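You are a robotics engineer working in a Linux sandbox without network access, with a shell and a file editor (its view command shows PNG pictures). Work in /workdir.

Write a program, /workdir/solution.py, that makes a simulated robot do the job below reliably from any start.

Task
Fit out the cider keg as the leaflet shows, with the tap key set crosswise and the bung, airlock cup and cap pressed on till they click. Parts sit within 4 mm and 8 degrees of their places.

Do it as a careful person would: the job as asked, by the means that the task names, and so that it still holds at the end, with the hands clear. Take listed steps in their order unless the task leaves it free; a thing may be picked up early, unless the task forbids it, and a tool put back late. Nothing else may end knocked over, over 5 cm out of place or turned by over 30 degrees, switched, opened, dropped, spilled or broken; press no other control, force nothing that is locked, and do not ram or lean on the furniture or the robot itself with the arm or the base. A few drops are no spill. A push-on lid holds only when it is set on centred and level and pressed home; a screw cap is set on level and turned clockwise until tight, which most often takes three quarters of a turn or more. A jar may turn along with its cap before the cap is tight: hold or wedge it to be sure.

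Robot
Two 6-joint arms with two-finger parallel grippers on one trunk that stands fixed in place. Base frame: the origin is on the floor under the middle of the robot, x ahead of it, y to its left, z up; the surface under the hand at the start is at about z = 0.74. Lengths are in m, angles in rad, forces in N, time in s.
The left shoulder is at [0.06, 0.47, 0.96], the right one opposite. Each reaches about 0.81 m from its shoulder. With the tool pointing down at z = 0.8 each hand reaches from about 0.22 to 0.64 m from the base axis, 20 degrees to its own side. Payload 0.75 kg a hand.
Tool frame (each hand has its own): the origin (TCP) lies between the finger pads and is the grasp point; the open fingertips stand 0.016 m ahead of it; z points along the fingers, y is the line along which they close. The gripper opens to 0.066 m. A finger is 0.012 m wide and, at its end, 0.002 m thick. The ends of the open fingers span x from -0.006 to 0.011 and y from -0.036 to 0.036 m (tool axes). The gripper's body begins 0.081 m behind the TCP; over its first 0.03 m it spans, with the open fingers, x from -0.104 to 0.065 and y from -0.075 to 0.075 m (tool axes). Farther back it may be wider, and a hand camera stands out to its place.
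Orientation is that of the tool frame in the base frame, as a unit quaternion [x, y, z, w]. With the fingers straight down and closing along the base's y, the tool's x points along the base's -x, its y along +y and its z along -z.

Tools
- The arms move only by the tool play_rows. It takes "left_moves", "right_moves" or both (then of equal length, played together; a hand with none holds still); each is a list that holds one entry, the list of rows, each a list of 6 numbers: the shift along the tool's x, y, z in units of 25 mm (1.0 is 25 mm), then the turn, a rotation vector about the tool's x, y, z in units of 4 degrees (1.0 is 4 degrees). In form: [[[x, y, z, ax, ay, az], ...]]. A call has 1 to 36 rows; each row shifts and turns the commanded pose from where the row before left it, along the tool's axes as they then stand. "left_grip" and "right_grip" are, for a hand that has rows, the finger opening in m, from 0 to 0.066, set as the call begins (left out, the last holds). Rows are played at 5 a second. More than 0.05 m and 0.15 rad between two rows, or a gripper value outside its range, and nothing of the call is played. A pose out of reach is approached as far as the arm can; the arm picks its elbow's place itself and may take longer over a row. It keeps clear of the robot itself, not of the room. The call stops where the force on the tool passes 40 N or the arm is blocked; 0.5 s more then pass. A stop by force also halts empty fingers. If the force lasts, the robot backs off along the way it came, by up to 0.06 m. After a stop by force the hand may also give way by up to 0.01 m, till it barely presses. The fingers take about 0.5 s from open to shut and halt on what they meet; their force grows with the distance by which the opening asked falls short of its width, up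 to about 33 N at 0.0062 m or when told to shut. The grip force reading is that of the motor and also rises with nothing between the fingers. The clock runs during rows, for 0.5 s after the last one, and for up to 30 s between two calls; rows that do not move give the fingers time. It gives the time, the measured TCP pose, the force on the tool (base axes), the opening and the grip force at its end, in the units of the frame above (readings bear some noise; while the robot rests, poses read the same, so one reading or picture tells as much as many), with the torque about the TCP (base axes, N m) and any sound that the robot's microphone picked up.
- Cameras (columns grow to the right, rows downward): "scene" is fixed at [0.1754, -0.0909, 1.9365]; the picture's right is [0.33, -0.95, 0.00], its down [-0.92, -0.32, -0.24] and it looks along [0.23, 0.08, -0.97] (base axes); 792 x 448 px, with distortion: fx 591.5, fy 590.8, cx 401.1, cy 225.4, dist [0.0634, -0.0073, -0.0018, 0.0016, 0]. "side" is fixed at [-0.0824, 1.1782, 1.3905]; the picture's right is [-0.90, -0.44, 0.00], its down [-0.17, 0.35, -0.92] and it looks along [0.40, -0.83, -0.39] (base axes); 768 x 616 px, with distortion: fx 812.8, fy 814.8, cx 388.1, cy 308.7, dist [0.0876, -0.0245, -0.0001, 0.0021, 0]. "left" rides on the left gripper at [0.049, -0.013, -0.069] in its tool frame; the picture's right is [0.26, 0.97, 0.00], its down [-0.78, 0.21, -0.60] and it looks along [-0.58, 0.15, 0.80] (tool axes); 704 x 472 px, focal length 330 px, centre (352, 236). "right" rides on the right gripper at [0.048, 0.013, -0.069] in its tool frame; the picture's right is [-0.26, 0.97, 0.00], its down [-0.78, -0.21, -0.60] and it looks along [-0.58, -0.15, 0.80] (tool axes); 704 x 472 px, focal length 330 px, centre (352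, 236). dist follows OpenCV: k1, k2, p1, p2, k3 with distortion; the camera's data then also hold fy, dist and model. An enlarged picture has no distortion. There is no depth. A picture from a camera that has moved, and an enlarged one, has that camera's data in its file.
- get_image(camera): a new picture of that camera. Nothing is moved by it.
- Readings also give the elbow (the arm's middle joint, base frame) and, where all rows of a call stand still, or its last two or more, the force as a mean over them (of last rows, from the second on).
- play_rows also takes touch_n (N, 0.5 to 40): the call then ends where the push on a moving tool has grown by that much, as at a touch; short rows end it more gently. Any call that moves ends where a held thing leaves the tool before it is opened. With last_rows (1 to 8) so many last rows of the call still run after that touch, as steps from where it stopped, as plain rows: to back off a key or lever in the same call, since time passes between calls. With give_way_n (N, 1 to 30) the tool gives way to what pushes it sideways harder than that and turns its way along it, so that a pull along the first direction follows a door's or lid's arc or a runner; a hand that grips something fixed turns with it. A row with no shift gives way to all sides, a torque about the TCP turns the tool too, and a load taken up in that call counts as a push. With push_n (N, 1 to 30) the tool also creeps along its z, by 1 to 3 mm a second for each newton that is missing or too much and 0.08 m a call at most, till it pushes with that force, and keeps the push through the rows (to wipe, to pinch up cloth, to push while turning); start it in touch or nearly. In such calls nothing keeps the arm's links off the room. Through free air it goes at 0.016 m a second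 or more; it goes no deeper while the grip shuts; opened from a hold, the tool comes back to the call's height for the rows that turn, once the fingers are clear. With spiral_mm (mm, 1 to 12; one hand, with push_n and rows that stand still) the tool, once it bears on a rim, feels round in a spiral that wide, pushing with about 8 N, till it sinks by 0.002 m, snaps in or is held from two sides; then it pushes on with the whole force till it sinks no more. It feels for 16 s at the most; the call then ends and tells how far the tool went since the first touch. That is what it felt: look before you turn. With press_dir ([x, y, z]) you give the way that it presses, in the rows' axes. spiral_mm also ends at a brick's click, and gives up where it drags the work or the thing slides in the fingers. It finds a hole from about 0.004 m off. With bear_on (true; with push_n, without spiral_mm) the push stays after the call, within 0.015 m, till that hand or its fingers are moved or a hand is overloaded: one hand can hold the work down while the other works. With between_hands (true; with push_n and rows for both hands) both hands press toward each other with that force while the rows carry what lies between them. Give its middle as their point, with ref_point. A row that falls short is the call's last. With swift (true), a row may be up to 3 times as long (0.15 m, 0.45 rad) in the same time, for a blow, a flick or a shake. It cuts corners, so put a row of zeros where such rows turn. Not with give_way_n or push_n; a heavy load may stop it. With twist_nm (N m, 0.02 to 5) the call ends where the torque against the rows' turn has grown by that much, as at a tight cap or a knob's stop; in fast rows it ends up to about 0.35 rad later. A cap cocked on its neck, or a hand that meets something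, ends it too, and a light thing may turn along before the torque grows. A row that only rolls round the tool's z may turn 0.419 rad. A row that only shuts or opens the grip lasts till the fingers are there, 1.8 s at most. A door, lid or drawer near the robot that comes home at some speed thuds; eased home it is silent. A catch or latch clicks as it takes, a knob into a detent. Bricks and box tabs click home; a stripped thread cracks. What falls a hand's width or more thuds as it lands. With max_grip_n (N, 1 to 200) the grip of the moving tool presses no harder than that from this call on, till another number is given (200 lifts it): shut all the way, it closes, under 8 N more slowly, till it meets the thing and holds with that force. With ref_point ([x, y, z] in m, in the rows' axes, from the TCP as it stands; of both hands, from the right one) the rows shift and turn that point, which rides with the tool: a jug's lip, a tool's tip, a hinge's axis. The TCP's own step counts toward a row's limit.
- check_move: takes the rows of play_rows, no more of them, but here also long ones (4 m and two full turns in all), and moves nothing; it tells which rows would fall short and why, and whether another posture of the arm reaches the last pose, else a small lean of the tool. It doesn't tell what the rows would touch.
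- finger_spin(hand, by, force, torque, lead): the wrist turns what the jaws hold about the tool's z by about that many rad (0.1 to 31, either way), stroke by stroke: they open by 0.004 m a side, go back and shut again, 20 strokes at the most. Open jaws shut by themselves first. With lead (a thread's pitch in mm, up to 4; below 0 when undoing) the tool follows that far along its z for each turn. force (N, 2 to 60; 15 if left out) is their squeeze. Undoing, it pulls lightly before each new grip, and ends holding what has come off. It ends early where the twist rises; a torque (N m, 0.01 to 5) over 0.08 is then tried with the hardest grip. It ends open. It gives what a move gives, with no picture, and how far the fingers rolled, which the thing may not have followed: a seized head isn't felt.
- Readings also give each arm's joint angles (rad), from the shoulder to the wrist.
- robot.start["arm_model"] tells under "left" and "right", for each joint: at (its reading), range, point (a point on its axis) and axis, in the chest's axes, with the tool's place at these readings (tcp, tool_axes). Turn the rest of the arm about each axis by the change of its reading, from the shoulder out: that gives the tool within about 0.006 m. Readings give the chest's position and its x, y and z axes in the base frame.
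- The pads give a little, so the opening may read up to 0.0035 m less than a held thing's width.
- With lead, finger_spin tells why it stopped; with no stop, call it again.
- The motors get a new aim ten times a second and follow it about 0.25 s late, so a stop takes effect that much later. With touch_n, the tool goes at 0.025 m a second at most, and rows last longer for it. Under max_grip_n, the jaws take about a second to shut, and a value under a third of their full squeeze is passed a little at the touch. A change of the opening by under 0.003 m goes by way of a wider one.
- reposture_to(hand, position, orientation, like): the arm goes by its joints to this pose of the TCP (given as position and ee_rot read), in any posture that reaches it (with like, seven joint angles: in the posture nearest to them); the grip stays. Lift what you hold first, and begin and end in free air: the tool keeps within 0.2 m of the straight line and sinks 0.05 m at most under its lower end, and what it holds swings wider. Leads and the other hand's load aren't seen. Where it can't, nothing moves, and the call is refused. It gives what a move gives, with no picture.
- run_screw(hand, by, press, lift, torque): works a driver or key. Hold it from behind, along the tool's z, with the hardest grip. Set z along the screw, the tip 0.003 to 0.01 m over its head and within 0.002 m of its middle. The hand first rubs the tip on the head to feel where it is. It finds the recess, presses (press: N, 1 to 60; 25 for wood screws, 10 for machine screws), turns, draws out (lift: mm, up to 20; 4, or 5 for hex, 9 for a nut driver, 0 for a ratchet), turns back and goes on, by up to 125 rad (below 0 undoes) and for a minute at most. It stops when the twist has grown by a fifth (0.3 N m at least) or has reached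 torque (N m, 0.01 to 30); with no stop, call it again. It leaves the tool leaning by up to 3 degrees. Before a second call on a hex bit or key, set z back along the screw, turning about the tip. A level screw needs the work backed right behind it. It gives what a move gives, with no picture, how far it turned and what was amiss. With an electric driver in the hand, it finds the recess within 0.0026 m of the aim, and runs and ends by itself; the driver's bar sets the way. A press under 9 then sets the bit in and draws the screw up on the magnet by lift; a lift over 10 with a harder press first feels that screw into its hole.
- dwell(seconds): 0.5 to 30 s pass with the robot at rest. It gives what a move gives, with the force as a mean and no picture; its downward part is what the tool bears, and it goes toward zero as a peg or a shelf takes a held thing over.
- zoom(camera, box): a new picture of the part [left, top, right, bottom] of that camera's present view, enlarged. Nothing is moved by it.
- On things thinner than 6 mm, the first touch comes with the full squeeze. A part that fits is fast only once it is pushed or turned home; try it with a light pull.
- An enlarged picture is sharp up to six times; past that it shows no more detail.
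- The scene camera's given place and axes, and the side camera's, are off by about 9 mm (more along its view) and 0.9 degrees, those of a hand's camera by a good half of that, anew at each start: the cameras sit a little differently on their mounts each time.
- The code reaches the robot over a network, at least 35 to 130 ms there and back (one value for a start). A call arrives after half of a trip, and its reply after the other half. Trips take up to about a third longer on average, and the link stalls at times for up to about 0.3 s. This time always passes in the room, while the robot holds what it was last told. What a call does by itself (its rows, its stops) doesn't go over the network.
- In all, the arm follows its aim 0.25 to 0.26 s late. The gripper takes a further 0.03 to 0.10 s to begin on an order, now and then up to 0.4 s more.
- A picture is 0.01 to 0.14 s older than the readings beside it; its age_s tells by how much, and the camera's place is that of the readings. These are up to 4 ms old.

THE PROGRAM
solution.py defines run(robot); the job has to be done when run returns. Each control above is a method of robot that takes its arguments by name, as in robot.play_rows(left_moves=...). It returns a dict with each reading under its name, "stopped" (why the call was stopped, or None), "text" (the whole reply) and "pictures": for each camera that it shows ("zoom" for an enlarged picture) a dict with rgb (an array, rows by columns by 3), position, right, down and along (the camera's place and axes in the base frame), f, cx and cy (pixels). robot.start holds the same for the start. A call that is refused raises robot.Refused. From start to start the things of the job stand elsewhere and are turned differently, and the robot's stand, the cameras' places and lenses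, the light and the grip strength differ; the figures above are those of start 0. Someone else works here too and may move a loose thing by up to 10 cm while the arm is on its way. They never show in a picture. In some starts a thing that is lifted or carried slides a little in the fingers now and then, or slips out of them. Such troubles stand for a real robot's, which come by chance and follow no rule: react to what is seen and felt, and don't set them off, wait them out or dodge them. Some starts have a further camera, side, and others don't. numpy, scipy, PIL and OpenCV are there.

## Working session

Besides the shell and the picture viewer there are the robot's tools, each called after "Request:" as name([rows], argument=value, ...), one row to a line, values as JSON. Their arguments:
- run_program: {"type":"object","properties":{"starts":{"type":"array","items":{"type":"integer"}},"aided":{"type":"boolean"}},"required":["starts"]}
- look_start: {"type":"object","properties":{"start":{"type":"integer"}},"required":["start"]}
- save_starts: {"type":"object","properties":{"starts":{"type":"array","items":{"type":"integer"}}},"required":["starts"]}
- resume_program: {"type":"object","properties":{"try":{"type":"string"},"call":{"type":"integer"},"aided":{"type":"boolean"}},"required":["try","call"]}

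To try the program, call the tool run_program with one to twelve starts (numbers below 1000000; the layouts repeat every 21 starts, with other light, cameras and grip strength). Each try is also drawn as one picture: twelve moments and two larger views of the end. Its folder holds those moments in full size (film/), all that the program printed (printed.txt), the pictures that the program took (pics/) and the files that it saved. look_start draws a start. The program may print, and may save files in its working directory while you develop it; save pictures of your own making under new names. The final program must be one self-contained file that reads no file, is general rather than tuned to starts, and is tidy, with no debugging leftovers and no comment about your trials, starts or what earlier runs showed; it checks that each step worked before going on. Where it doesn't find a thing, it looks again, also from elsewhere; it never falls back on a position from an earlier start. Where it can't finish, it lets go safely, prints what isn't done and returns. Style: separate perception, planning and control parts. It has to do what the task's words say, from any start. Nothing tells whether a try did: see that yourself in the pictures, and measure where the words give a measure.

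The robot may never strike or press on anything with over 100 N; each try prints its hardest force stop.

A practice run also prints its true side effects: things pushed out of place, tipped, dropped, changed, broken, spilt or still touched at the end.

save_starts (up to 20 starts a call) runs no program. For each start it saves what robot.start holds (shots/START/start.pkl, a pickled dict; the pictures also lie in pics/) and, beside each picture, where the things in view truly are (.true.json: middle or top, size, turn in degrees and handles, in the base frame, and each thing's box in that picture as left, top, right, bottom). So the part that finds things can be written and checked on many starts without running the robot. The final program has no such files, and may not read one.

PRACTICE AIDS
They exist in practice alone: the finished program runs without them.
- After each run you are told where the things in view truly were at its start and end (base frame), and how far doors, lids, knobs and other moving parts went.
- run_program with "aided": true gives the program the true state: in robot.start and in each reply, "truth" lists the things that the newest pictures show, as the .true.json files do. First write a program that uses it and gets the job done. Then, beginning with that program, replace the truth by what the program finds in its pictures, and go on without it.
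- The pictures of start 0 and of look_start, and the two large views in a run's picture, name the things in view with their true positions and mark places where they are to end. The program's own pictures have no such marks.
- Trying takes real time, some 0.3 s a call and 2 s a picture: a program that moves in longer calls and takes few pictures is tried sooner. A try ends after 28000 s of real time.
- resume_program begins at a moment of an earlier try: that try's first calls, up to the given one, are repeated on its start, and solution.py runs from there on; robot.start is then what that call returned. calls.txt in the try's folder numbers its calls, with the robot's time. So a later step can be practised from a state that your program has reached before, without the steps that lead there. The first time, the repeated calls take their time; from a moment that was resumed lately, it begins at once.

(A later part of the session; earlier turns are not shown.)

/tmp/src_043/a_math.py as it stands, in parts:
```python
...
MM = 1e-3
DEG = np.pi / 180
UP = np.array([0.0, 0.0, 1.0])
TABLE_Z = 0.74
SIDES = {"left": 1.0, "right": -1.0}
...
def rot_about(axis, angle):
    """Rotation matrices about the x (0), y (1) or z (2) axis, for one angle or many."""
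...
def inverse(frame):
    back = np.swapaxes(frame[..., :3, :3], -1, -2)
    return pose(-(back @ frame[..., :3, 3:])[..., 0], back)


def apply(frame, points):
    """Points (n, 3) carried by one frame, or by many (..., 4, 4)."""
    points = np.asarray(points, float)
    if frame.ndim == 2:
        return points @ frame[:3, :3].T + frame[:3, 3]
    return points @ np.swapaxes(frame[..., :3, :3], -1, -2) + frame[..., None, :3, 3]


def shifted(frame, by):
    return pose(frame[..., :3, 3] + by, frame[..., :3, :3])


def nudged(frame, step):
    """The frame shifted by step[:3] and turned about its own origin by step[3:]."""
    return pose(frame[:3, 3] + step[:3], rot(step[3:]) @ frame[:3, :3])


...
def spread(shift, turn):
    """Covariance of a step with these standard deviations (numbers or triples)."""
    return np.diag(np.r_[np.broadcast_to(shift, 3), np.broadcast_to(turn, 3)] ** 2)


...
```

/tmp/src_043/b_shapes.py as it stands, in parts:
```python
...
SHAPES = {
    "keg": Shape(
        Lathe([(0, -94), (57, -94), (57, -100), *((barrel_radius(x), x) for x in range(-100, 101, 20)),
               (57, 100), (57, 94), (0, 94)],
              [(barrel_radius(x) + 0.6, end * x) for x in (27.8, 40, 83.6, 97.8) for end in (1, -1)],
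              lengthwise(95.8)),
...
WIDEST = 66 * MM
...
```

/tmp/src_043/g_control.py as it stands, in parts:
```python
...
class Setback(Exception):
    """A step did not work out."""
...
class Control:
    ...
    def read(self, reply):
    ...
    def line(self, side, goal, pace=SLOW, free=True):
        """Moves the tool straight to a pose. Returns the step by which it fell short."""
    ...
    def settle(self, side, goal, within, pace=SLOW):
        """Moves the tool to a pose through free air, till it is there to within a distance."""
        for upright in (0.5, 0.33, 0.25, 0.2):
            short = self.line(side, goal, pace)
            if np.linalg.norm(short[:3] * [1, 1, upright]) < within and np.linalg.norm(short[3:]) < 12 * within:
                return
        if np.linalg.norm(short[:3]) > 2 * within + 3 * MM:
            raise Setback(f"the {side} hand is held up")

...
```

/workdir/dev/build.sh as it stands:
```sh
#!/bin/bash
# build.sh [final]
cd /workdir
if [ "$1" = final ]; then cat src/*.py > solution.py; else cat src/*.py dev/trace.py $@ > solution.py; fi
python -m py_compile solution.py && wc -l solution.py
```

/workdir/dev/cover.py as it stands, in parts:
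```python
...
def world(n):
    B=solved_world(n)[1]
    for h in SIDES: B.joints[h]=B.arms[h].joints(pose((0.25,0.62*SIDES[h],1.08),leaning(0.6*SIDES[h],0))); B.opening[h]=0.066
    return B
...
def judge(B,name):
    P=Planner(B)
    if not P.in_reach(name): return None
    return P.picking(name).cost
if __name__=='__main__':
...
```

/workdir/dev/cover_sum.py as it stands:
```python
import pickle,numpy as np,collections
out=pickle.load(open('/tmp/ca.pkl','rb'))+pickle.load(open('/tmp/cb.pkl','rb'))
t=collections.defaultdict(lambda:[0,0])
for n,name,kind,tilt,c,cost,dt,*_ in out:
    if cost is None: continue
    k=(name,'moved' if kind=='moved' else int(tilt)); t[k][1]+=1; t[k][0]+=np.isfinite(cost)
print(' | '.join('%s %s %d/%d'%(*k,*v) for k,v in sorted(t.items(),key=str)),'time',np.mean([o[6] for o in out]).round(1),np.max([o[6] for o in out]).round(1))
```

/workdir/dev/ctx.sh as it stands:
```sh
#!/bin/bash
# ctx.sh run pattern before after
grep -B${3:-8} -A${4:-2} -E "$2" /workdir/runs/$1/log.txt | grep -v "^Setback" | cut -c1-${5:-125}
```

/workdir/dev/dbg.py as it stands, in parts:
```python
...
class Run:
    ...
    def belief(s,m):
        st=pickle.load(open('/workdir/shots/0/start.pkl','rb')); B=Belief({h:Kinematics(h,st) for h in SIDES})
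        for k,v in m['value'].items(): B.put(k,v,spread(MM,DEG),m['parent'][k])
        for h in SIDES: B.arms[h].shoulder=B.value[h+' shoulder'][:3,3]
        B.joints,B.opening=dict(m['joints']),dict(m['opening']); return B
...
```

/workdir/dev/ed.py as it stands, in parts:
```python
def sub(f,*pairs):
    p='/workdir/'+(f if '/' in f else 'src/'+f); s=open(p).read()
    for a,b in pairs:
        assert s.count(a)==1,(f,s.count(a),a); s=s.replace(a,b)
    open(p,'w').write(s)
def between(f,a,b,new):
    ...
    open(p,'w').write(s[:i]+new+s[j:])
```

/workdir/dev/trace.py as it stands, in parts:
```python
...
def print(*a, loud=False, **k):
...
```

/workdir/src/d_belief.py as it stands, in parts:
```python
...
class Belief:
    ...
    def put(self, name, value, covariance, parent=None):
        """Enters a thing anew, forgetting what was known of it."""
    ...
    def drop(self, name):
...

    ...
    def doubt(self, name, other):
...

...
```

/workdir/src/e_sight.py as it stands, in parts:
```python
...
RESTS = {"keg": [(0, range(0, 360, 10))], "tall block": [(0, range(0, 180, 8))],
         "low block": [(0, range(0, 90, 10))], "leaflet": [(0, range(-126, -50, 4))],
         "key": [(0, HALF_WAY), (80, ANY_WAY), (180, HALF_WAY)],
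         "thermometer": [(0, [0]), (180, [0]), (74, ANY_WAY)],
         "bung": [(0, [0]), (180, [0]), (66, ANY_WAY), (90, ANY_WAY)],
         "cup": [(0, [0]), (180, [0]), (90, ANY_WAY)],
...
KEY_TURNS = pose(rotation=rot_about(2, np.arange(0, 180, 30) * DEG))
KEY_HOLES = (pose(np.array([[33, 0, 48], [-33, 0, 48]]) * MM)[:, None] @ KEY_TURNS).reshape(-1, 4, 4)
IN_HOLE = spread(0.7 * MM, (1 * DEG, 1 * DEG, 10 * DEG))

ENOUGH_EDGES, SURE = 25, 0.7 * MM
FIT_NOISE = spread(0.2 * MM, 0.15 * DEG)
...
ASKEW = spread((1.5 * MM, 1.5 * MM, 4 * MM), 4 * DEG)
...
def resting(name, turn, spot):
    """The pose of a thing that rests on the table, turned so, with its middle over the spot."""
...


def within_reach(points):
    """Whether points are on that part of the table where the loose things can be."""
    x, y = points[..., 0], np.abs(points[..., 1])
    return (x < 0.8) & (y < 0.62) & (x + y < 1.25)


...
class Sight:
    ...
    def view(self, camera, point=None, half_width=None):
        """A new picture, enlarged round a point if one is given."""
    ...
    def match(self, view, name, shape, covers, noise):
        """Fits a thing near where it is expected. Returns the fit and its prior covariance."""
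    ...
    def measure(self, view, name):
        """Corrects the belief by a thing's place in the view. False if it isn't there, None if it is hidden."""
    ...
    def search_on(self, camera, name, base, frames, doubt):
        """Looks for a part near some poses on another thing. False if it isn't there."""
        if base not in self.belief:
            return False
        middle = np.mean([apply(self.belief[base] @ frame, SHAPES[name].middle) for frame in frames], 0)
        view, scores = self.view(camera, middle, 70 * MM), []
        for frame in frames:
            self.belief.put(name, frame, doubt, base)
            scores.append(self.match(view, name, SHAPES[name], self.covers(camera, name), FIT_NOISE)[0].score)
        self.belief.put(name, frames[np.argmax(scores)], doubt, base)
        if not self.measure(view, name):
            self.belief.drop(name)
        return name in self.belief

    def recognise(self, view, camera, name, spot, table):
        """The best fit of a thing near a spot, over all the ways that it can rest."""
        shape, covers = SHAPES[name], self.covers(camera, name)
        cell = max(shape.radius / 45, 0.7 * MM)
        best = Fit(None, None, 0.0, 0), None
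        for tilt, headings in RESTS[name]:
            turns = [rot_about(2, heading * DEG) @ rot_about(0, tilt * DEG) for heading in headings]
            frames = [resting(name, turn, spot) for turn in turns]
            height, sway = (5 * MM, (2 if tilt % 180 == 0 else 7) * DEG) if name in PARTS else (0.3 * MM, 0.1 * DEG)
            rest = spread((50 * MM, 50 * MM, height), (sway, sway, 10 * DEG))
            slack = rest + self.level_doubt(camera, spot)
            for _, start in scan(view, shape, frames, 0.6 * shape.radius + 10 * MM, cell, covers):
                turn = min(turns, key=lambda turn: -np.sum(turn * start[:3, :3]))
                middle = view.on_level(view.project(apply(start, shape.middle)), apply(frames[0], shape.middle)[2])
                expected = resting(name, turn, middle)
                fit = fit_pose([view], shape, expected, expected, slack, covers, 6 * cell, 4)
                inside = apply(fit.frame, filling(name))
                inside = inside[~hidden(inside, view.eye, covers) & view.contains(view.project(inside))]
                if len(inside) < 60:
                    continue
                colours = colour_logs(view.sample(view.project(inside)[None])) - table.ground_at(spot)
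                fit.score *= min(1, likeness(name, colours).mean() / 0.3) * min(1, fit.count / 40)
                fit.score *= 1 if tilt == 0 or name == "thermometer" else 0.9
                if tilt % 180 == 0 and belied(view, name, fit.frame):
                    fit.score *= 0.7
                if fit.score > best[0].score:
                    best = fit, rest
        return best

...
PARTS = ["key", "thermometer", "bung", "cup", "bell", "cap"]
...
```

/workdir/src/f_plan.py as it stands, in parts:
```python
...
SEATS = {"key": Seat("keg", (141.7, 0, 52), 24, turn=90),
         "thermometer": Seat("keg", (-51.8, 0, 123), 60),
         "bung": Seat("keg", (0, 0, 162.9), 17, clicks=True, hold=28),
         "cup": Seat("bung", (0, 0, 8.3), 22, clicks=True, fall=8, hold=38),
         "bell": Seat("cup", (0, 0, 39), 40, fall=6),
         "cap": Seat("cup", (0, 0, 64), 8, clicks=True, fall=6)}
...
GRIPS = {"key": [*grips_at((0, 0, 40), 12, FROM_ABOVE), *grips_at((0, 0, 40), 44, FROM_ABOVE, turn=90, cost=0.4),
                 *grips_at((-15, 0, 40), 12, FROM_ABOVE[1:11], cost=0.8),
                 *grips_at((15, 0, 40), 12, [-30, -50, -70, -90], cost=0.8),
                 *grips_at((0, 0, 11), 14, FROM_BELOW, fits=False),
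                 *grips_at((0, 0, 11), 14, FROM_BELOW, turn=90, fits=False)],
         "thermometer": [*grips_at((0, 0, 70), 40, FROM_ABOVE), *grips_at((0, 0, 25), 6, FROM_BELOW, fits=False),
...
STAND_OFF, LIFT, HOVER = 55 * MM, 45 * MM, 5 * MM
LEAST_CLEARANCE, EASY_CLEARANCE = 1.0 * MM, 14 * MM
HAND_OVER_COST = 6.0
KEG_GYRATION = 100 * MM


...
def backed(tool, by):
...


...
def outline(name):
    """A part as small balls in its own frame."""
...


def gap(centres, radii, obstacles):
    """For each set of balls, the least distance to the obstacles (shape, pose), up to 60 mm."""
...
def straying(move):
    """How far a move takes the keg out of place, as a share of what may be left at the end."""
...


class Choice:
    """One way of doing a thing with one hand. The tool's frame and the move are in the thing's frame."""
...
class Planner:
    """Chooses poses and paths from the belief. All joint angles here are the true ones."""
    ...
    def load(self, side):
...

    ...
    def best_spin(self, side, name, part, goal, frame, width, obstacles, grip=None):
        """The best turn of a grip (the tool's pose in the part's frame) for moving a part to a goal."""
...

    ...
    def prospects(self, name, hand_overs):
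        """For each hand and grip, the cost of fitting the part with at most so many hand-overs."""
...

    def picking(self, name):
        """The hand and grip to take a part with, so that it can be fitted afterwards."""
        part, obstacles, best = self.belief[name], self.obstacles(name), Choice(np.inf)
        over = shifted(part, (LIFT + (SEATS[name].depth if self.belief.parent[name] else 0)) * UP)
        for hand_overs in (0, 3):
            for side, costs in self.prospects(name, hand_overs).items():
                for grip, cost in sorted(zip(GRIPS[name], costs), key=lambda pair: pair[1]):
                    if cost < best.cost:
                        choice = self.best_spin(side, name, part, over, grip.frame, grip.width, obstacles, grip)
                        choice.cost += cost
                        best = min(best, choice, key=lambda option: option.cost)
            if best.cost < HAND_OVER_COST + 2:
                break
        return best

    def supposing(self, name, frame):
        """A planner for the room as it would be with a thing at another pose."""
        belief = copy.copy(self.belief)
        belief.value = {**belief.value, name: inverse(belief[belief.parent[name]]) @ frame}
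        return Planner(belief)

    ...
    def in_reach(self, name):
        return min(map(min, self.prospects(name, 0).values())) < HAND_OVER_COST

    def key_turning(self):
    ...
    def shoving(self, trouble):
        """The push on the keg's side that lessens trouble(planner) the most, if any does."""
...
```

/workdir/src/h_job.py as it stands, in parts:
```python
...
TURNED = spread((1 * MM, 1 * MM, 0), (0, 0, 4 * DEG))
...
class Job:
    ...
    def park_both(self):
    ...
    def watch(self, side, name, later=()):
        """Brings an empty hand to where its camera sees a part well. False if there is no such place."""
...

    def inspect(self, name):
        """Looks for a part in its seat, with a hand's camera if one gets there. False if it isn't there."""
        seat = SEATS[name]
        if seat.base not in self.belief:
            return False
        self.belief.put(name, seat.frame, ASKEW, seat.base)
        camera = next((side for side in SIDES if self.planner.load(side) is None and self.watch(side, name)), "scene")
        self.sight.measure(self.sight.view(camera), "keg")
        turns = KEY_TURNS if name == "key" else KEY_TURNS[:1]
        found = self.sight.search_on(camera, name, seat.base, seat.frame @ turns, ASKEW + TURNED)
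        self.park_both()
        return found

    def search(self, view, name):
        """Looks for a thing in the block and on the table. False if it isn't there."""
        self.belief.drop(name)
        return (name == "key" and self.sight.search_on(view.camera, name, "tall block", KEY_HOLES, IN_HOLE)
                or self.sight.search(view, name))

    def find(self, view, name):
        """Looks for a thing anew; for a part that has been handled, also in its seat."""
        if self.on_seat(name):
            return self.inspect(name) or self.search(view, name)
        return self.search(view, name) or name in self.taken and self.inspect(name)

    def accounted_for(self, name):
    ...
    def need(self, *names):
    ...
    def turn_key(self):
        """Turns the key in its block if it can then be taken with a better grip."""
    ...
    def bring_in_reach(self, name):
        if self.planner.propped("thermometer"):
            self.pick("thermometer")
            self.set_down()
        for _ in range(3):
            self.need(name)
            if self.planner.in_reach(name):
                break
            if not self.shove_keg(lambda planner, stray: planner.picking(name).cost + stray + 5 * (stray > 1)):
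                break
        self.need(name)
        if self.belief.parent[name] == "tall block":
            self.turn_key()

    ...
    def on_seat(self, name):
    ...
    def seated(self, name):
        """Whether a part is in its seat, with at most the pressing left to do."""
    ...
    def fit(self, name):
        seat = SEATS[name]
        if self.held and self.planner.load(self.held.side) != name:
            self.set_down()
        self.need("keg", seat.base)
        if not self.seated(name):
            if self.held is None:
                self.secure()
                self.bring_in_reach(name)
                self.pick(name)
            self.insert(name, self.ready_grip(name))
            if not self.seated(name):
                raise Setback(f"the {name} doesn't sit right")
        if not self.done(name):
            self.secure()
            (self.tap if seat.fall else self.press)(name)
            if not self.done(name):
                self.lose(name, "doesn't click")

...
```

```bash
cd /workdir; cat > /tmp/e6.py <<'EOF'
exec(open('/workdir/dev/ed.py').read())
between('f_plan.py','    def picking(','    def supposing(','''    def picking(self, name):
        """The hand and grip to take a part with, so that it can be fitted afterwards."""
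        part, obstacles, best = self.belief[name], self.obstacles(name), Choice(np.inf)
        over = shifted(part, (LIFT + (SEATS[name].depth if self.belief.parent[name] else 0)) * UP)
        for hand_overs in (0, 3):
            options = [(cost + extra, side, grip, backed(grip.frame, short))
                       for side, costs in self.prospects(name, hand_overs).items()
                       for grip, cost in zip(GRIPS[name], costs) for short, extra in ((0, 0), (SHALLOW, SHALLOW_COST))]
            for cost, side, grip, frame in sorted(options, key=lambda option: option[0]):
                if cost < best.cost:
                    choice = self.best_spin(side, name, part, over, frame, grip.width, obstacles, grip)
                    choice.cost += cost
                    best = min(best, choice, key=lambda option: option.cost)
            if best.cost < HAND_OVER_COST + 2:
                break
        return best

''')
sub('f_plan.py',('HAND_OVER_COST = 6.0\n','HAND_OVER_COST = 6.0\nSHALLOW, SHALLOW_COST = 5 * MM, 2.5\n'),
('''        return min(map(min, self.prospects(name, 0).values())) < HAND_OVER_COST
''','''        """Whether a part's seat is within easy reach, and the part can be taken where it is."""
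        if min(map(min, self.prospects(name, 0).values())) > HAND_OVER_COST:
            return False
        return self.belief.parent[name] is not None or self.picking(name).side is not None
'''))
sub('g_control.py',('for upright in (0.5, 0.33, 0.25, 0.2):','for upright in (0.5, 0.33, 0.25, 0.2, 0.2, 0.2):'))
sub('dev/cover.py',('''    if not P.in_reach(name): return None
    return P.picking(name).cost''','''    if min(map(min, P.prospects(name, 0).values())) > HAND_OVER_COST: return None
    return P.picking(name).cost'''))
EOF
python3 /tmp/e6.py; export OMP_NUM_THREADS=1 OPENBLAS_NUM_THREADS=1; time (timeout 570 python dev/cover.py "range(0,21,2)" /tmp/ca.pkl & timeout 570 python dev/cover.py "range(1,21,2)" /tmp/cb.pkl; wait) 2>&1 | tail -5; python dev/cover_sum.py
```

```text
bell moved 20/21 | bell 0 10/15 | bell 180 7/10 | bell 90 14/17 | bung moved 21/21 | bung 0 7/9 | bung 180 5/7 | bung 66 6/10 | bung 90 14/16 | cap moved 21/21 | cap 0 15/15 | cap 180 18/22 | cap 90 4/5 | cup moved 21/21 | cup 180 19/22 | cup 90 17/20 | key 80 11/36 | thermometer moved 21/21 | thermometer 180 17/18 | thermometer 74 21/24 time 0.7 4.5
real	2m19.167s
user	4m15.936s
sys	0m0.522s
```

```bash
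cd /workdir; dev/ctx.sh 039_start47 "held thing left" 7 0 130 | head -9; for c in 179 242 367; do echo; grep -B3 -A1 -E "^ +#$c " runs/039_start43/log.txt | cut -c1-120 | head -6; done; grep -l "held thing left" runs/*/log.txt runs/*/printed.txt 2>/dev/null | cut -d/ -f2 | sort -u | tr '\n' ' '; echo; python3 - <<'EOF'
import glob,re
# in-hand slides: large innovations of a held part in its own camera
n=0
for f in sorted(glob.glob('/workdir/runs/04[2356]_*/log.txt')+glob.glob('/workdir/runs/03[79]_*/log.txt')):
    out=[]
    for l in open(f):
        m=re.match(r'\s+#(\d+) see ([lr])/(\w+) (\S+) n\d+ d\[(.*?)\]\[(.*?)\] sd\[(.*?)\]',l)
        if m and float(m[4])>0.5:
            d=[float(x) for x in m[5].split()]; r=[float(x) for x in m[6].split()]; sd=max(float(x) for x in m[7].split())
            if m[3] in('key','thermometer','bung','cup','bell','cap') and (sum(x*x for x in d)**.5>6 and sd<11): out.append('%s#%s:%.0f'%(m[3][:3],m[1],sum(x*x for x in d)**.5))
    if out: print(f[14:26],' '.join(out[:6]))
EOF
```

```text
   #199 see r/cup 0.46 n176 d[-1.3 0.5 0.2][0.0 -0.6 7.3] sd[1.2 1.3 3.6]
   #200 move r 56mm short[-0.1 -0.6 1.2][0.1 0.2 0.1] F[-5.0 -2.5 2.0]
   #201 see r/cup 0.47 n178 d[0.0 0.8 -0.7][-0.3 -0.1 -1.6] sd[0.6 0.8 0.9]
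   #202 move r 35mm short[0.9 -1.7 -0.2][0.1 0.3 -0.5] F[-8.6 -4.4 2.8]
   #203 see r/cup 0.47 n179 d[0.3 0.4 0.1][-0.1 -0.1 -0.3] sd[0.5 0.6 0.6]
   #204 move r 20mm short[0.3 0.4 -0.1][-0.0 -0.2 0.3] F[-8.7 -4.7 2.9]
   #205 grip r 0 -> 34.8 F33
   #206 TEXT stopped in row 7 (right hand): the held thing left the tool; the commanded pose is now the measured one
#206 SETBACK the right arm was stopped: stopped in row 7 (right hand): the held thing left the tool; the commanded pose is now the

     #177 push[5.6 -2.8 -15.2] F[-2.4 -4.6 11.4] lead[0.0 50.0 11.3 13.5 20.8 -9.7]
   #177 push r push moved[0.5 -0.8 1.8][0.2 -0.1 -0.3] F[-2.4 -4.6 11.4] lead[0.0 50.0 11.3 13.5 20.8 -9.7]
   #178 push r relax moved[-1.0 0.5 0.3][-0.1 -0.0 0.1] F[0.9 2.5 0.1] lead[-2.0 0.0 2.0 3.0 -4.0 -2.0]
   #179 TEXT heard: thud
   #179 grip r 62 -> 62.4 F0
   #180 move r 55mm short[0.7 -0.6 4.0][0.4 -0.1 0.3] F[8.5 13.7 0.3]

     #240 push[4.0 4.7 -14.8] F[-7.1 -7.9 9.7] lead[-2.0 46.0 14.1 -19.0 12.8 -1.8]
   #240 push r push moved[-0.4 -0.0 -1.0][-0.4 -0.3 0.1] F[-7.1 -7.9 9.7] lead[-2.0 46.0 14.1 -19.0 12.8 -1.8]
   #241 push r relax moved[-0.5 -0.4 1.4][-0.2 0.1 0.1] F[-7.1 -8.0 -3.0] lead[0.0 2.0 3.0 7.0 -7.0 -7.0]
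   #242 TEXT heard: thud
   #242 grip r 62 -> 61.6 F0
   #243 move r 55mm short[-0.2 -1.1 -0.8][-0.3 0.1 0.2] F[9.4 12.0 -0.2]

   #365 see s/cup 0.52 n55 d[-0.1 0.3 -0.1][-0.2 -0.0 0.0] sd[0.6 0.6 1.0]
      cup in seat: [-1.7 -0.9 18.4] tilt [0.4 0.4]
   #366 move r 10mm short[-2.0 0.3 -10.1][-0.3 0.8 0.2] F[-0.3 1.5 9.5]
   #367 TEXT heard: thud
   #367 grip r 58 -> 58.0 F0
   #368 move r 55mm short[-0.4 0.7 1.1][-0.0 0.1 0.1] F[5.1 13.5 -0.2]
039_start47 046_start85 
039_start1/l bel#244:9
039_start21/ cup#182:8
039_start23/ the#113:12
039_start24/ bel#232:7
039_start28/ key#41:8 bel#233:11
039_start31/ the#134:8 cup#219:6 bel#272:10
039_start34/ key#70:8
039_start38/ key#73:9 the#157:7 bun#276:7 bel#379:13
039_start41/ bel#240:10
039_start43/ key#43:8 bel#492:8 cap#544:8
039_start47/ the#225:7
042_start43/ key#40:8 cap#397:8
043_start63/ the#112:8
043_start65/ bel#265:7
043_start67/ bun#170:7
043_start68/ the#141:6
043_start69/ bun#241:6 cup#290:7
043_start72/ cap#404:8
043_start74/ bun#205:6
043_start76/ key#135:23
043_start78/ bel#411:9
043_start82/ the#142:6
045_start43/ key#72:7
046_start39/ the#40:12
046_start43/ key#72:6
046_start60/ the#41:10
046_start64/ the#79:6 cup#302:7 bel#370:6
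```

```bash
cd /workdir; cat > /tmp/e7.py <<'EOF'
exec(open('/workdir/dev/ed.py').read())
sub('e_sight.py',
('''IN_HOLE = spread(0.7 * MM, (1 * DEG, 1 * DEG, 10 * DEG))
''','''IN_HOLE = spread(0.7 * MM, (1 * DEG, 1 * DEG, 10 * DEG))
ON_TOP = spread((25 * MM, 15 * MM, 1.5 * MM), (4 * DEG, 4 * DEG, 10 * DEG))
'''),
('''            height, sway = (5 * MM, (2 if tilt % 180 == 0 else 7) * DEG) if name in PARTS else (0.3 * MM, 0.1 * DEG)
''','''            height, sway = (2.5 * MM, (2 if tilt % 180 == 0 else 7) * DEG) if name in PARTS else (0.3 * MM, 0.1 * DEG)
            height += 5 * MM * (name == "thermometer" and tilt == 0)
'''),
('''def within_reach(points):''','''def lying_on_block(name):
    """The ways a part can lie in the middle of the tall block's top, in the block's frame."""
    turns = [rot_about(2, heading * DEG) @ rot_about(0, tilt * DEG)
             for tilt, headings in RESTS[name] if tilt % 180 for heading in headings]
    return [shifted(resting(name, turn, np.zeros(2)), (SHAPES["tall block"].high[2] - TABLE_Z) * UP) for turn in turns]


def within_reach(points):'''),
('''        view, scores = self.view(camera, middle, 70 * MM), []
''','''        view, scores = self.view(camera, middle, 70 * MM + 2 * np.sqrt(doubt[0, 0])), []
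'''))
between('h_job.py','    def inspect(','    def find(','''    def inspect(self, name):
        """Looks for a part in its seat, with a hand's camera if one gets there. False if it isn't there."""
        seat = SEATS[name]
        if seat.base not in self.belief:
            return False
        frames = [shifted(seat.frame, share * seat.depth * UP) @ turn
                  for share in (0, 0.4) for turn in (KEY_TURNS if name == "key" else KEY_TURNS[:1])]
        frames += [self.belief.value[name]] if self.on_seat(name) else []
        self.belief.put(name, seat.frame, ASKEW, seat.base)
        camera = next((side for side in SIDES if self.planner.load(side) is None and self.watch(side, name)), "scene")
        self.sight.measure(self.sight.view(camera), "keg")
        found = self.sight.search_on(camera, name, seat.base, frames, ASKEW + TURNED)
        self.park_both()
        return found

    def search(self, view, name):
        """Looks for a thing on the table, and for the key also in and on its block. False if it isn't there."""
        self.belief.drop(name)
        if name != "key":
            return self.sight.search(view, name)
        return (self.sight.search_on(view.camera, name, "tall block", KEY_HOLES, IN_HOLE)
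                or self.sight.search(view, name)
                or self.sight.search_on(view.camera, name, "tall block", lying_on_block(name), ON_TOP))

''')
sub('h_job.py',('''        self.need("keg", seat.base)
        if not self.seated(name):
''','''        self.need("keg", seat.base)
        if self.on_seat(name) and not self.seated(name):
            self.inspect(name)
        if not self.seated(name):
'''),
('''        if self.belief.parent[name] == "tall block":
            self.turn_key()''','''        if self.belief.parent[name] == "tall block" and self.belief[name][2, 2] > 0.9:
            self.turn_key()'''))
EOF
python3 /tmp/e7.py; cat > /tmp/a.py <<'EOF'
exec(open('/workdir/dev/cover.py').read().split("if __name__")[0])
out=pickle.load(open(sys.argv[1],'rb')); B=world(0); t0=time.time()
for n,name,kind,tilt,c,cost,dt,val,par in out:
    if cost is None or np.isfinite(cost) or name=='key': continue
    B.value,B.parent=val,par; P=Planner(B); t=time.time(); home=B['keg']
    def trouble(p):
        s=straying(inverse(home)@p.belief['keg']); return p.picking(name).cost+s+5*(s>1)
    ch=P.shoving(trouble); kg=gap(apply(B[name],outline(name)[:,:3]),0,[(SHAPES['keg'],B['keg'])])/MM
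    print('%s%d g%.0f (%.2f,%.2f) %s %.0fs'%(name[:4],tilt,kg,*c[:2],'%.0f'%ch.cost if ch.side else '--',time.time()-t),end=' | ',flush=True)
EOF
export OMP_NUM_THREADS=1 OPENBLAS_NUM_THREADS=1; (timeout 550 python /tmp/a.py /tmp/ca.pkl > /tmp/a.txt & timeout 550 python /tmp/a.py /tmp/cb.pkl > /tmp/b.txt; wait); cat /tmp/a.txt /tmp/b.txt
```

```text
ther74 g12 (0.59,0.08) -- 18s | bung66 g60 (0.60,0.24) 4 27s | cap90 g8 (0.57,0.16) 16 8s | bell0 g52 (0.62,-0.08) 4 15s | bell0 g60 (0.65,-0.03) 8 17s | bell90 g60 (0.66,-0.05) -- 22s | cap180 g20 (0.26,-0.00) 11 35s | cup90 g4 (0.46,-0.04) 3 6s | bell0 g31 (0.21,-0.05) 3 38s | cup180 g60 (0.71,0.06) -- 7s | bung90 g12 (0.64,-0.11) -- 0s | bell0 g6 (0.68,-0.28) -- 1s | bung66 g57 (0.71,0.05) -- 8s | bell90 g11 (0.49,0.18) 11 8s | bung180 g4 (0.41,-0.04) 10 7s | bell0 g6 (0.31,0.03) -- 2s | cap180 g19 (0.24,-0.12) 15 16s | ther74 g60 (0.74,0.18) -- 21s | bung180 g60 (0.57,0.18) 13 26s | cup180 g60 (0.69,0.06) -- 20s | cup90 g9 (0.50,-0.02) -- 1s | bell90 g20 (0.46,-0.02) 11 25s | bell180 g4 (0.27,0.02) 9 11s | bung66 g9 (0.65,0.21) 9 6s | cup90 g31 (0.55,0.27) -- 14s | bung0 g12 (0.53,0.11) 3 2s | cap180 g4 (0.67,0.03) -- 9s | ther180 g29 (0.71,0.06) -- 1s | bung0 g19 (0.63,-0.16) -- 3s | bell0 g11 (0.51,-0.01) 3 3s | cap180 g26 (0.70,0.01) -- 2s | ther74 g6 (0.64,-0.02) -- 0s | bung90 g58 (0.71,0.03) -- 4s | bell180 g44 (0.68,0.04) -- 4s | cup180 g60 (0.68,0.11) -- 6s | bell180 g34 (0.67,-0.07) -- 2s | bung66 g30 (0.61,0.08) 20 14s | 
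```

```bash
cd /workdir; cat > dev/x7.py <<'EOF'


# practice only: drop parts once, after the lift
_pick, _dropped = Job.pick, set()
def _dropping(self, name):
    _pick(self, name)
    if name not in _dropped and self.belief.parent.get('key') is not None and not (name == 'thermometer' and self.belief.parent['key'] == 'tall block'):
        _dropped.add(name); side = self.held.side
        rng = np.random.default_rng(int(abs(self.belief.value['scene camera'][:3, 3].sum()) * 1e4) + PARTS.index(name))
        if rng.random() < 0.6:
            with contextlib.suppress(Setback):
                self.control.line(side, nudged(self.belief[side], np.r_[rng.normal(0, 0.006, 2), 0, rng.normal(0, 0.15, 3)]))
            self.control.grip(side, min(self.held.grip.width + 8 * MM, WIDEST)); self.control.grip(side, WIDEST); self.control.grip(side, 0)
            raise Setback('DROPPED ' + name)
Job.pick = _dropping
EOF
dev/build.sh dev/x7.py
```

```text
2455 solution.py
```

Request:
run_program(starts=[2,3,4,5,6,7,10,12])

```text
start 2: the program ran to its end; ended at 664 s after 355 calls; force stops 0; side effects: none; picture: runs/047_start2/film.png
truly, at the start (base frame, m): oak keg middle [0.47, -0.101, 0.831], turned 52.0 degrees; tap key middle [0.638, 0.147, 0.811], turned -64.0 degrees; dial thermometer middle [0.476, 0.417, 0.778], turned -38.0 degrees; airlock bell middle [0.456, -0.295, 0.763], turned -92.0 degrees; bored bung middle [0.427, 0.088, 0.755], turned -91.0 degrees; airlock cup middle [0.588, -0.422, 0.779], turned 28.0 degrees; airlock cap middle [0.379, -0.354, 0.753], turned 96.0 degrees; low fitting block middle [0.54, -0.3, 0.754], turned -90.0 degrees
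truly, at the end (base frame, m): oak keg middle [0.47, -0.101, 0.831], turned 52.0 degrees; tap key middle [0.632, 0.158, 0.824], turned -70.0 degrees; dial thermometer middle [0.476, 0.417, 0.778], turned -38.0 degrees; airlock bell middle [0.456, -0.295, 0.763], turned -92.0 degrees; bored bung middle [0.427, 0.088, 0.755], turned -91.0 degrees; airlock cup middle [0.588, -0.422, 0.779], turned 28.0 degrees; airlock cap middle [0.379, -0.354, 0.753], turned 96.0 degrees
#52 Setback: DROPPED key
#104 Setback: the key is not to be seen
#132 Setback: the key is not where it was
#186 Setback: the key is not where it was
#238 Setback: the key is not to be seen
#291 Setback: the key is not where it was
#315 Setback: the key can't be taken
#352 Setback: the key is not where it was
#355 Not finished (too many setbacks): the key is not fitted; the thermometer is not fitted; the bung is not fitted; the cup is not fitted; the bell is not fitted; the cap is not fitted
real 680 s cpu 149 s calls 355 pics 228

start 3: the program ran to its end; ended at 450 s after 278 calls; force stops 0; side effects: none; picture: runs/047_start3/film.png
truly, at the start (base frame, m): oak keg middle [0.382, 0.025, 0.831], turned 103.0 degrees; tap key middle [0.579, 0.273, 0.811], turned -97.0 degrees; dial thermometer middle [0.605, 0.214, 0.778], turned -75.0 degrees; airlock bell middle [0.555, -0.126, 0.763], turned 78.0 degrees; bored bung middle [0.397, 0.309, 0.755], turned -70.0 degrees; airlock cup middle [0.554, -0.074, 0.779], turned -13.0 degrees; airlock cap middle [0.54, -0.419, 0.753], turned 30.0 degrees; low fitting block middle [0.54, -0.25, 0.754], turned -90.0 degrees; tall fitting block middle [0.583, 0.306, 0.776], turned -97.0 degrees
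truly, at the end (base frame, m): oak keg middle [0.382, 0.025, 0.831], turned 103.0 degrees; tap key middle [0.661, 0.254, 0.751], turned -113.0 degrees; dial thermometer middle [0.605, 0.214, 0.778], turned -75.0 degrees; airlock bell middle [0.555, -0.126, 0.763], turned 78.0 degrees; bored bung middle [0.397, 0.309, 0.755], turned -70.0 degrees; airlock cup middle [0.554, -0.074, 0.779], turned -13.0 degrees; airlock cap middle [0.54, -0.419, 0.753], turned 30.0 degrees
#52 Setback: DROPPED key
#67 Setback: the key can't be taken
#91 Setback: the key is not where it was
#109 Setback: the key can't be taken
#158 Setback: the key is not to be seen
#200 Setback: the key is not where it was
#225 Setback: the key can't be taken
#276 Setback: the key is not to be seen
#278 Not finished (too many setbacks): the key is not fitted; the thermometer is not fitted; the bung is not fitted; the cup is not fitted; the bell is not fitted; the cap is not fitted
real 530 s cpu 131 s calls 278 pics 184

start 4: the program ran to its end; ended at 668 s after 339 calls; force stops 0; side effects: none; picture: runs/047_start4/film.png
truly, at the start (base frame, m): oak keg middle [0.421, -0.026, 0.831], turned -13.0 degrees; tap key middle [0.536, 0.133, 0.811], turned -88.0 degrees; dial thermometer middle [0.347, 0.213, 0.778], turned 114.0 degrees; airlock bell middle [0.638, -0.097, 0.763], turned 5.0 degrees; bored bung middle [0.69, 0.22, 0.755], turned 104.0 degrees; airlock cup middle [0.592, -0.393, 0.779], turned -5.0 degrees; airlock cap middle [0.403, -0.236, 0.753], turned -53.0 degrees
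truly, at the end (base frame, m): oak keg middle [0.421, -0.026, 0.831], turned -13.0 degrees; tap key middle [0.523, 0.125, 0.827], turned -83.0 degrees; dial thermometer middle [0.347, 0.213, 0.778], turned 114.0 degrees; airlock bell middle [0.638, -0.097, 0.763], turned 5.0 degrees; bored bung middle [0.69, 0.22, 0.755], turned 104.0 degrees; airlock cup middle [0.592, -0.393, 0.779], turned -5.0 degrees; airlock cap middle [0.403, -0.236, 0.753], turned -53.0 degrees
#52 Setback: DROPPED key
#101 Setback: the key is not to be seen
#138 Setback: the key is not where it was
#171 Setback: the key is not where it was
#216 Setback: the key is not where it was
#248 Setback: the key is not where it was
#279 Setback: the key can't be taken
#333 Setback: the key is not where it was
#339 Not finished (too many setbacks): the key is not fitted; the thermometer is not fitted; the bung is not fitted; the cup is not fitted; the bell is not fitted; the cap is not fitted
real 680 s cpu 163 s calls 339 pics 212

start 5: the program ran to its end; ended at 384 s after 310 calls; force stops 0; side effects: none; picture: runs/047_start5/film.png
truly, at the start (base frame, m): oak keg middle [0.37, -0.064, 0.831], turned 3.0 degrees; tap key middle [0.626, 0.135, 0.811], turned -93.0 degrees; dial thermometer middle [0.343, 0.226, 0.778], turned -76.0 degrees; airlock bell middle [0.501, 0.127, 0.763], turned -32.0 degrees; bored bung middle [0.473, 0.281, 0.755], turned -10.0 degrees; airlock cup middle [0.494, -0.185, 0.779], turned 8.0 degrees; airlock cap middle [0.372, -0.249, 0.753], turned 27.0 degrees
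truly, at the end (base frame, m): oak keg middle [0.37, -0.064, 0.831], turned 3.0 degrees; tap key middle [0.484, -0.058, 0.815], turned -85.0 degrees; dial thermometer middle [0.399, 0.249, 0.752], turned -41.0 degrees; airlock bell middle [0.501, 0.127, 0.763], turned -32.0 degrees; bored bung middle [0.473, 0.281, 0.755], turned -10.0 degrees; airlock cup middle [0.494, -0.185, 0.779], turned 8.0 degrees; airlock cap middle [0.372, -0.249, 0.753], turned 27.0 degrees
#65 Setback: DROPPED key
#149 Setback: DROPPED thermometer
#171 Setback: the thermometer is not where it was
#194 Setback: the thermometer is not where it was
#215 Setback: the thermometer is not where it was
#238 Setback: the thermometer is not where it was
#259 Setback: the thermometer is not where it was
#283 Setback: the thermometer is not where it was
#306 Setback: the thermometer is not where it was
#310 Not finished (too many setbacks): the thermometer is not fitted; the bung is not fitted; the cup is not fitted; the bell is not fitted; the cap is not fitted
real 403 s cpu 46 s calls 310 pics 182

start 6: the program ran to its end; ended at 415 s after 251 calls; force stops 0; side effects: none; picture: runs/047_start6/film.png
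truly, at the start (base frame, m): oak keg middle [0.383, -0.084, 0.831], turned -6.0 degrees; tap key middle [0.546, 0.287, 0.811], turned -74.0 degrees; dial thermometer middle [0.365, 0.322, 0.778], turned -133.0 degrees; airlock bell middle [0.589, -0.106, 0.763], turned -64.0 degrees; bored bung middle [0.601, 0.108, 0.755], turned 83.0 degrees; airlock cup middle [0.585, -0.417, 0.779], turned 128.0 degrees; airlock cap middle [0.411, -0.267, 0.753], turned 26.0 degrees; low fitting block middle [0.54, -0.25, 0.754], turned -90.0 degrees
truly, at the end (base frame, m): oak keg middle [0.383, -0.084, 0.831], turned -6.0 degrees; tap key middle [0.646, 0.345, 0.751], turned -44.0 degrees; dial thermometer middle [0.365, 0.322, 0.778], turned -133.0 degrees; airlock bell middle [0.589, -0.106, 0.763], turned -64.0 degrees; bored bung middle [0.601, 0.108, 0.755], turned 83.0 degrees; airlock cup middle [0.585, -0.417, 0.779], turned 128.0 degrees; airlock cap middle [0.411, -0.267, 0.753], turned 26.0 degrees
#52 Setback: DROPPED key
#67 Setback: the key can't be taken
#81 Setback: the key can't be taken
#104 Setback: the key is not to be seen
#127 Setback: the key is not to be seen
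#176 Setback: the key is not to be seen
#199 Setback: the key is not to be seen
#249 Setback: the key is not to be seen
#251 Not finished (too many setbacks): the key is not fitted; the thermometer is not fitted; the bung is not fitted; the cup is not fitted; the bell is not fitted; the cap is not fitted
real 512 s cpu 132 s calls 251 pics 169

start 7: the program ran to its end; ended at 559 s after 319 calls; force stops 0; side effects: none; picture: runs/047_start7/film.png
truly, at the start (base frame, m): oak keg middle [0.351, 0.017, 0.831], turned 99.0 degrees; tap key middle [0.604, 0.274, 0.811], turned -95.0 degrees; dial thermometer middle [0.624, 0.468, 0.778], turned -15.0 degrees; airlock bell middle [0.567, 0.201, 0.763], turned -171.0 degrees; bored bung middle [0.312, 0.233, 0.755], turned -143.0 degrees; airlock cup middle [0.512, 0.127, 0.779], turned 22.0 degrees; airlock cap middle [0.444, -0.27, 0.753], turned -114.0 degrees; low fitting block middle [0.54, -0.15, 0.754], turned -90.0 degrees; tall fitting block middle [0.607, 0.307, 0.776], turned -95.0 degrees; leaflet middle [0.729, -0.138, 0.873], turned -90.0 degrees
truly, at the end (base frame, m): oak keg middle [0.351, 0.017, 0.831], turned 99.0 degrees; tap key middle [0.604, 0.298, 0.827], turned -84.0 degrees; dial thermometer middle [0.624, 0.468, 0.778], turned -15.0 degrees; airlock bell middle [0.567, 0.201, 0.763], turned -171.0 degrees; bored bung middle [0.312, 0.233, 0.755], turned -143.0 degrees; airlock cup middle [0.512, 0.127, 0.779], turned 22.0 degrees; airlock cap middle [0.444, -0.27, 0.753], turned -114.0 degrees
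#52 Setback: DROPPED key
#85 Setback: the key is not where it was
#124 Setback: the key is not where it was
#170 Setback: the key is not where it was
#222 Setback: the key is not where it was
#256 Setback: the key is not where it was
#284 Setback: the key is not where it was
#316 Setback: the key is not where it was
#319 Not finished (too many setbacks): the key is not fitted; the thermometer is not fitted; the bung is not fitted; the cup is not fitted; the bell is not fitted; the cap is not fitted
real 578 s cpu 117 s calls 319 pics 201

start 10: the program ran to its end; ended at 567 s after 324 calls; force stops 0; side effects: none; picture: runs/047_start10/film.png
truly, at the start (base frame, m): oak keg middle [0.563, -0.198, 0.831], turned 111.0 degrees; tap key middle [0.636, 0.114, 0.811], turned -54.0 degrees; dial thermometer middle [0.34, 0.253, 0.778], turned -49.0 degrees; airlock bell middle [0.281, -0.212, 0.763], turned -13.0 degrees; bored bung middle [0.337, 0.148, 0.755], turned 55.0 degrees; airlock cup middle [0.376, -0.217, 0.779], turned 63.0 degrees; airlock cap middle [0.299, -0.331, 0.753], turned -130.0 degrees; low fitting block middle [0.54, -0.4, 0.754], turned -90.0 degrees; tall fitting block middle [0.616, 0.14, 0.776], turned -54.0 degrees
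truly, at the end (base frame, m): oak keg middle [0.563, -0.198, 0.831], turned 111.0 degrees; tap key middle [0.614, 0.1, 0.823], turned -107.0 degrees; dial thermometer middle [0.34, 0.253, 0.778], turned -49.0 degrees; airlock bell middle [0.281, -0.212, 0.763], turned -13.0 degrees; bored bung middle [0.337, 0.148, 0.755], turned 55.0 degrees; airlock cup middle [0.376, -0.217, 0.779], turned 63.0 degrees; airlock cap middle [0.299, -0.331, 0.753], turned -130.0 degrees
#70 Setback: DROPPED key
#106 Setback: the key is not where it was
#132 Setback: the key can't be taken
#157 Setback: the key can't be taken
#185 Setback: the key is not where it was
#240 Setback: the key is not where it was
#278 Setback: the key can't be taken
#319 Setback: the key is not where it was
#324 Not finished (too many setbacks): the key is not fitted; the thermometer is not fitted; the bung is not fitted; the cup is not fitted; the bell is not fitted; the cap is not fitted
real 589 s cpu 119 s calls 324 pics 205

start 12: the program ran to its end; ended at 641 s after 397 calls; force stops 0; side effects: none; picture: runs/047_start12/film.png
truly, at the start (base frame, m): oak keg middle [0.529, -0.047, 0.831], turned 176.0 degrees; tap key middle [0.497, 0.138, 0.811], turned -72.0 degrees; dial thermometer middle [0.409, 0.157, 0.778], turned -127.0 degrees; airlock bell middle [0.371, -0.309, 0.763], turned -158.0 degrees; bored bung middle [0.584, 0.328, 0.755], turned 140.0 degrees; airlock cup middle [0.363, -0.389, 0.779], turned -100.0 degrees; airlock cap middle [0.564, -0.388, 0.753], turned 165.0 degrees; tall fitting block middle [0.488, 0.169, 0.776], turned -72.0 degrees; low fitting block middle [0.54, -0.3, 0.754], turned -90.0 degrees
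truly, at the end (base frame, m): oak keg middle [0.529, -0.047, 0.831], turned 176.0 degrees; tap key middle [0.619, 0.198, 0.755], turned 174.0 degrees; dial thermometer middle [0.409, 0.157, 0.778], turned -127.0 degrees; airlock bell middle [0.371, -0.309, 0.763], turned -158.0 degrees; bored bung middle [0.584, 0.328, 0.755], turned 140.0 degrees; airlock cup middle [0.363, -0.389, 0.779], turned -100.0 degrees; airlock cap middle [0.564, -0.388, 0.753], turned 165.0 degrees
#53 Setback: DROPPED key
#103 Setback: the key is not where it was
#147 Setback: the key is not where it was
#198 Setback: the key is not where it was
#240 Setback: the key can't be taken
#293 Setback: the key is not to be seen
#344 Setback: the key is not to be seen
#395 Setback: the key is not to be seen
#397 Not finished (too many setbacks): the key is not fitted; the thermometer is not fitted; the bung is not fitted; the cup is not fitted; the bell is not fitted; the cap is not fitted
real 704 s cpu 161 s calls 397 pics 259
```

```bash
cd /workdir; ls; ls dev src; wc -l src/*; cat dev/build.sh; cat dev/x7.py; ls -d 04* tries/04* 2>/dev/null | head -30
```

```text
__pycache__
dev
pics
runs
shots
solution.py
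src
start0
dev:
ba.py
base.py
bench.py
build.sh
case
cover.py
cover_sum.py
ctx.sh
dbg.py
e1.py
e2.py
e3.py
e4.py
e5.py
ed.py
fake.py
ins.sh
kegmodel.py
layouts.pkl
map.py
rect.py
sheet.py
sim.py
simall.sh
trace.py
x1.py
x2.py
x3.py
x4.py
x5.py
x6.py
x7.py

src:
a_math.py
b_shapes.py
c_vision.py
d_belief.py
e_sight.py
f_plan.py
g_control.py
h_job.py
   234 src/a_math.py
   176 src/b_shapes.py
   262 src/c_vision.py
   106 src/d_belief.py
   370 src/e_sight.py
   465 src/f_plan.py
   168 src/g_control.py
   542 src/h_job.py
  2323 total
#!/bin/bash
# build.sh [final]
cd /workdir
if [ "$1" = final ]; then cat src/*.py > solution.py; else cat src/*.py dev/trace.py $@ > solution.py; fi
python -m py_compile solution.py && wc -l solution.py


# practice only: drop parts once, after the lift
_pick, _dropped = Job.pick, set()
def _dropping(self, name):
    _pick(self, name)
    if name not in _dropped and self.belief.parent.get('key') is not None and not (name == 'thermometer' and self.belief.parent['key'] == 'tall block'):
        _dropped.add(name); side = self.held.side
        rng = np.random.default_rng(int(abs(self.belief.value['scene camera'][:3, 3].sum()) * 1e4) + PARTS.index(name))
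        if rng.random() < 0.6:
            with contextlib.suppress(Setback):
                self.control.line(side, nudged(self.belief[side], np.r_[rng.normal(0, 0.006, 2), 0, rng.normal(0, 0.15, 3)]))
            self.control.grip(side, min(self.held.grip.width + 8 * MM, WIDEST)); self.control.grip(side, WIDEST); self.control.grip(side, 0)
            raise Setback('DROPPED ' + name)
Job.pick = _dropping
```

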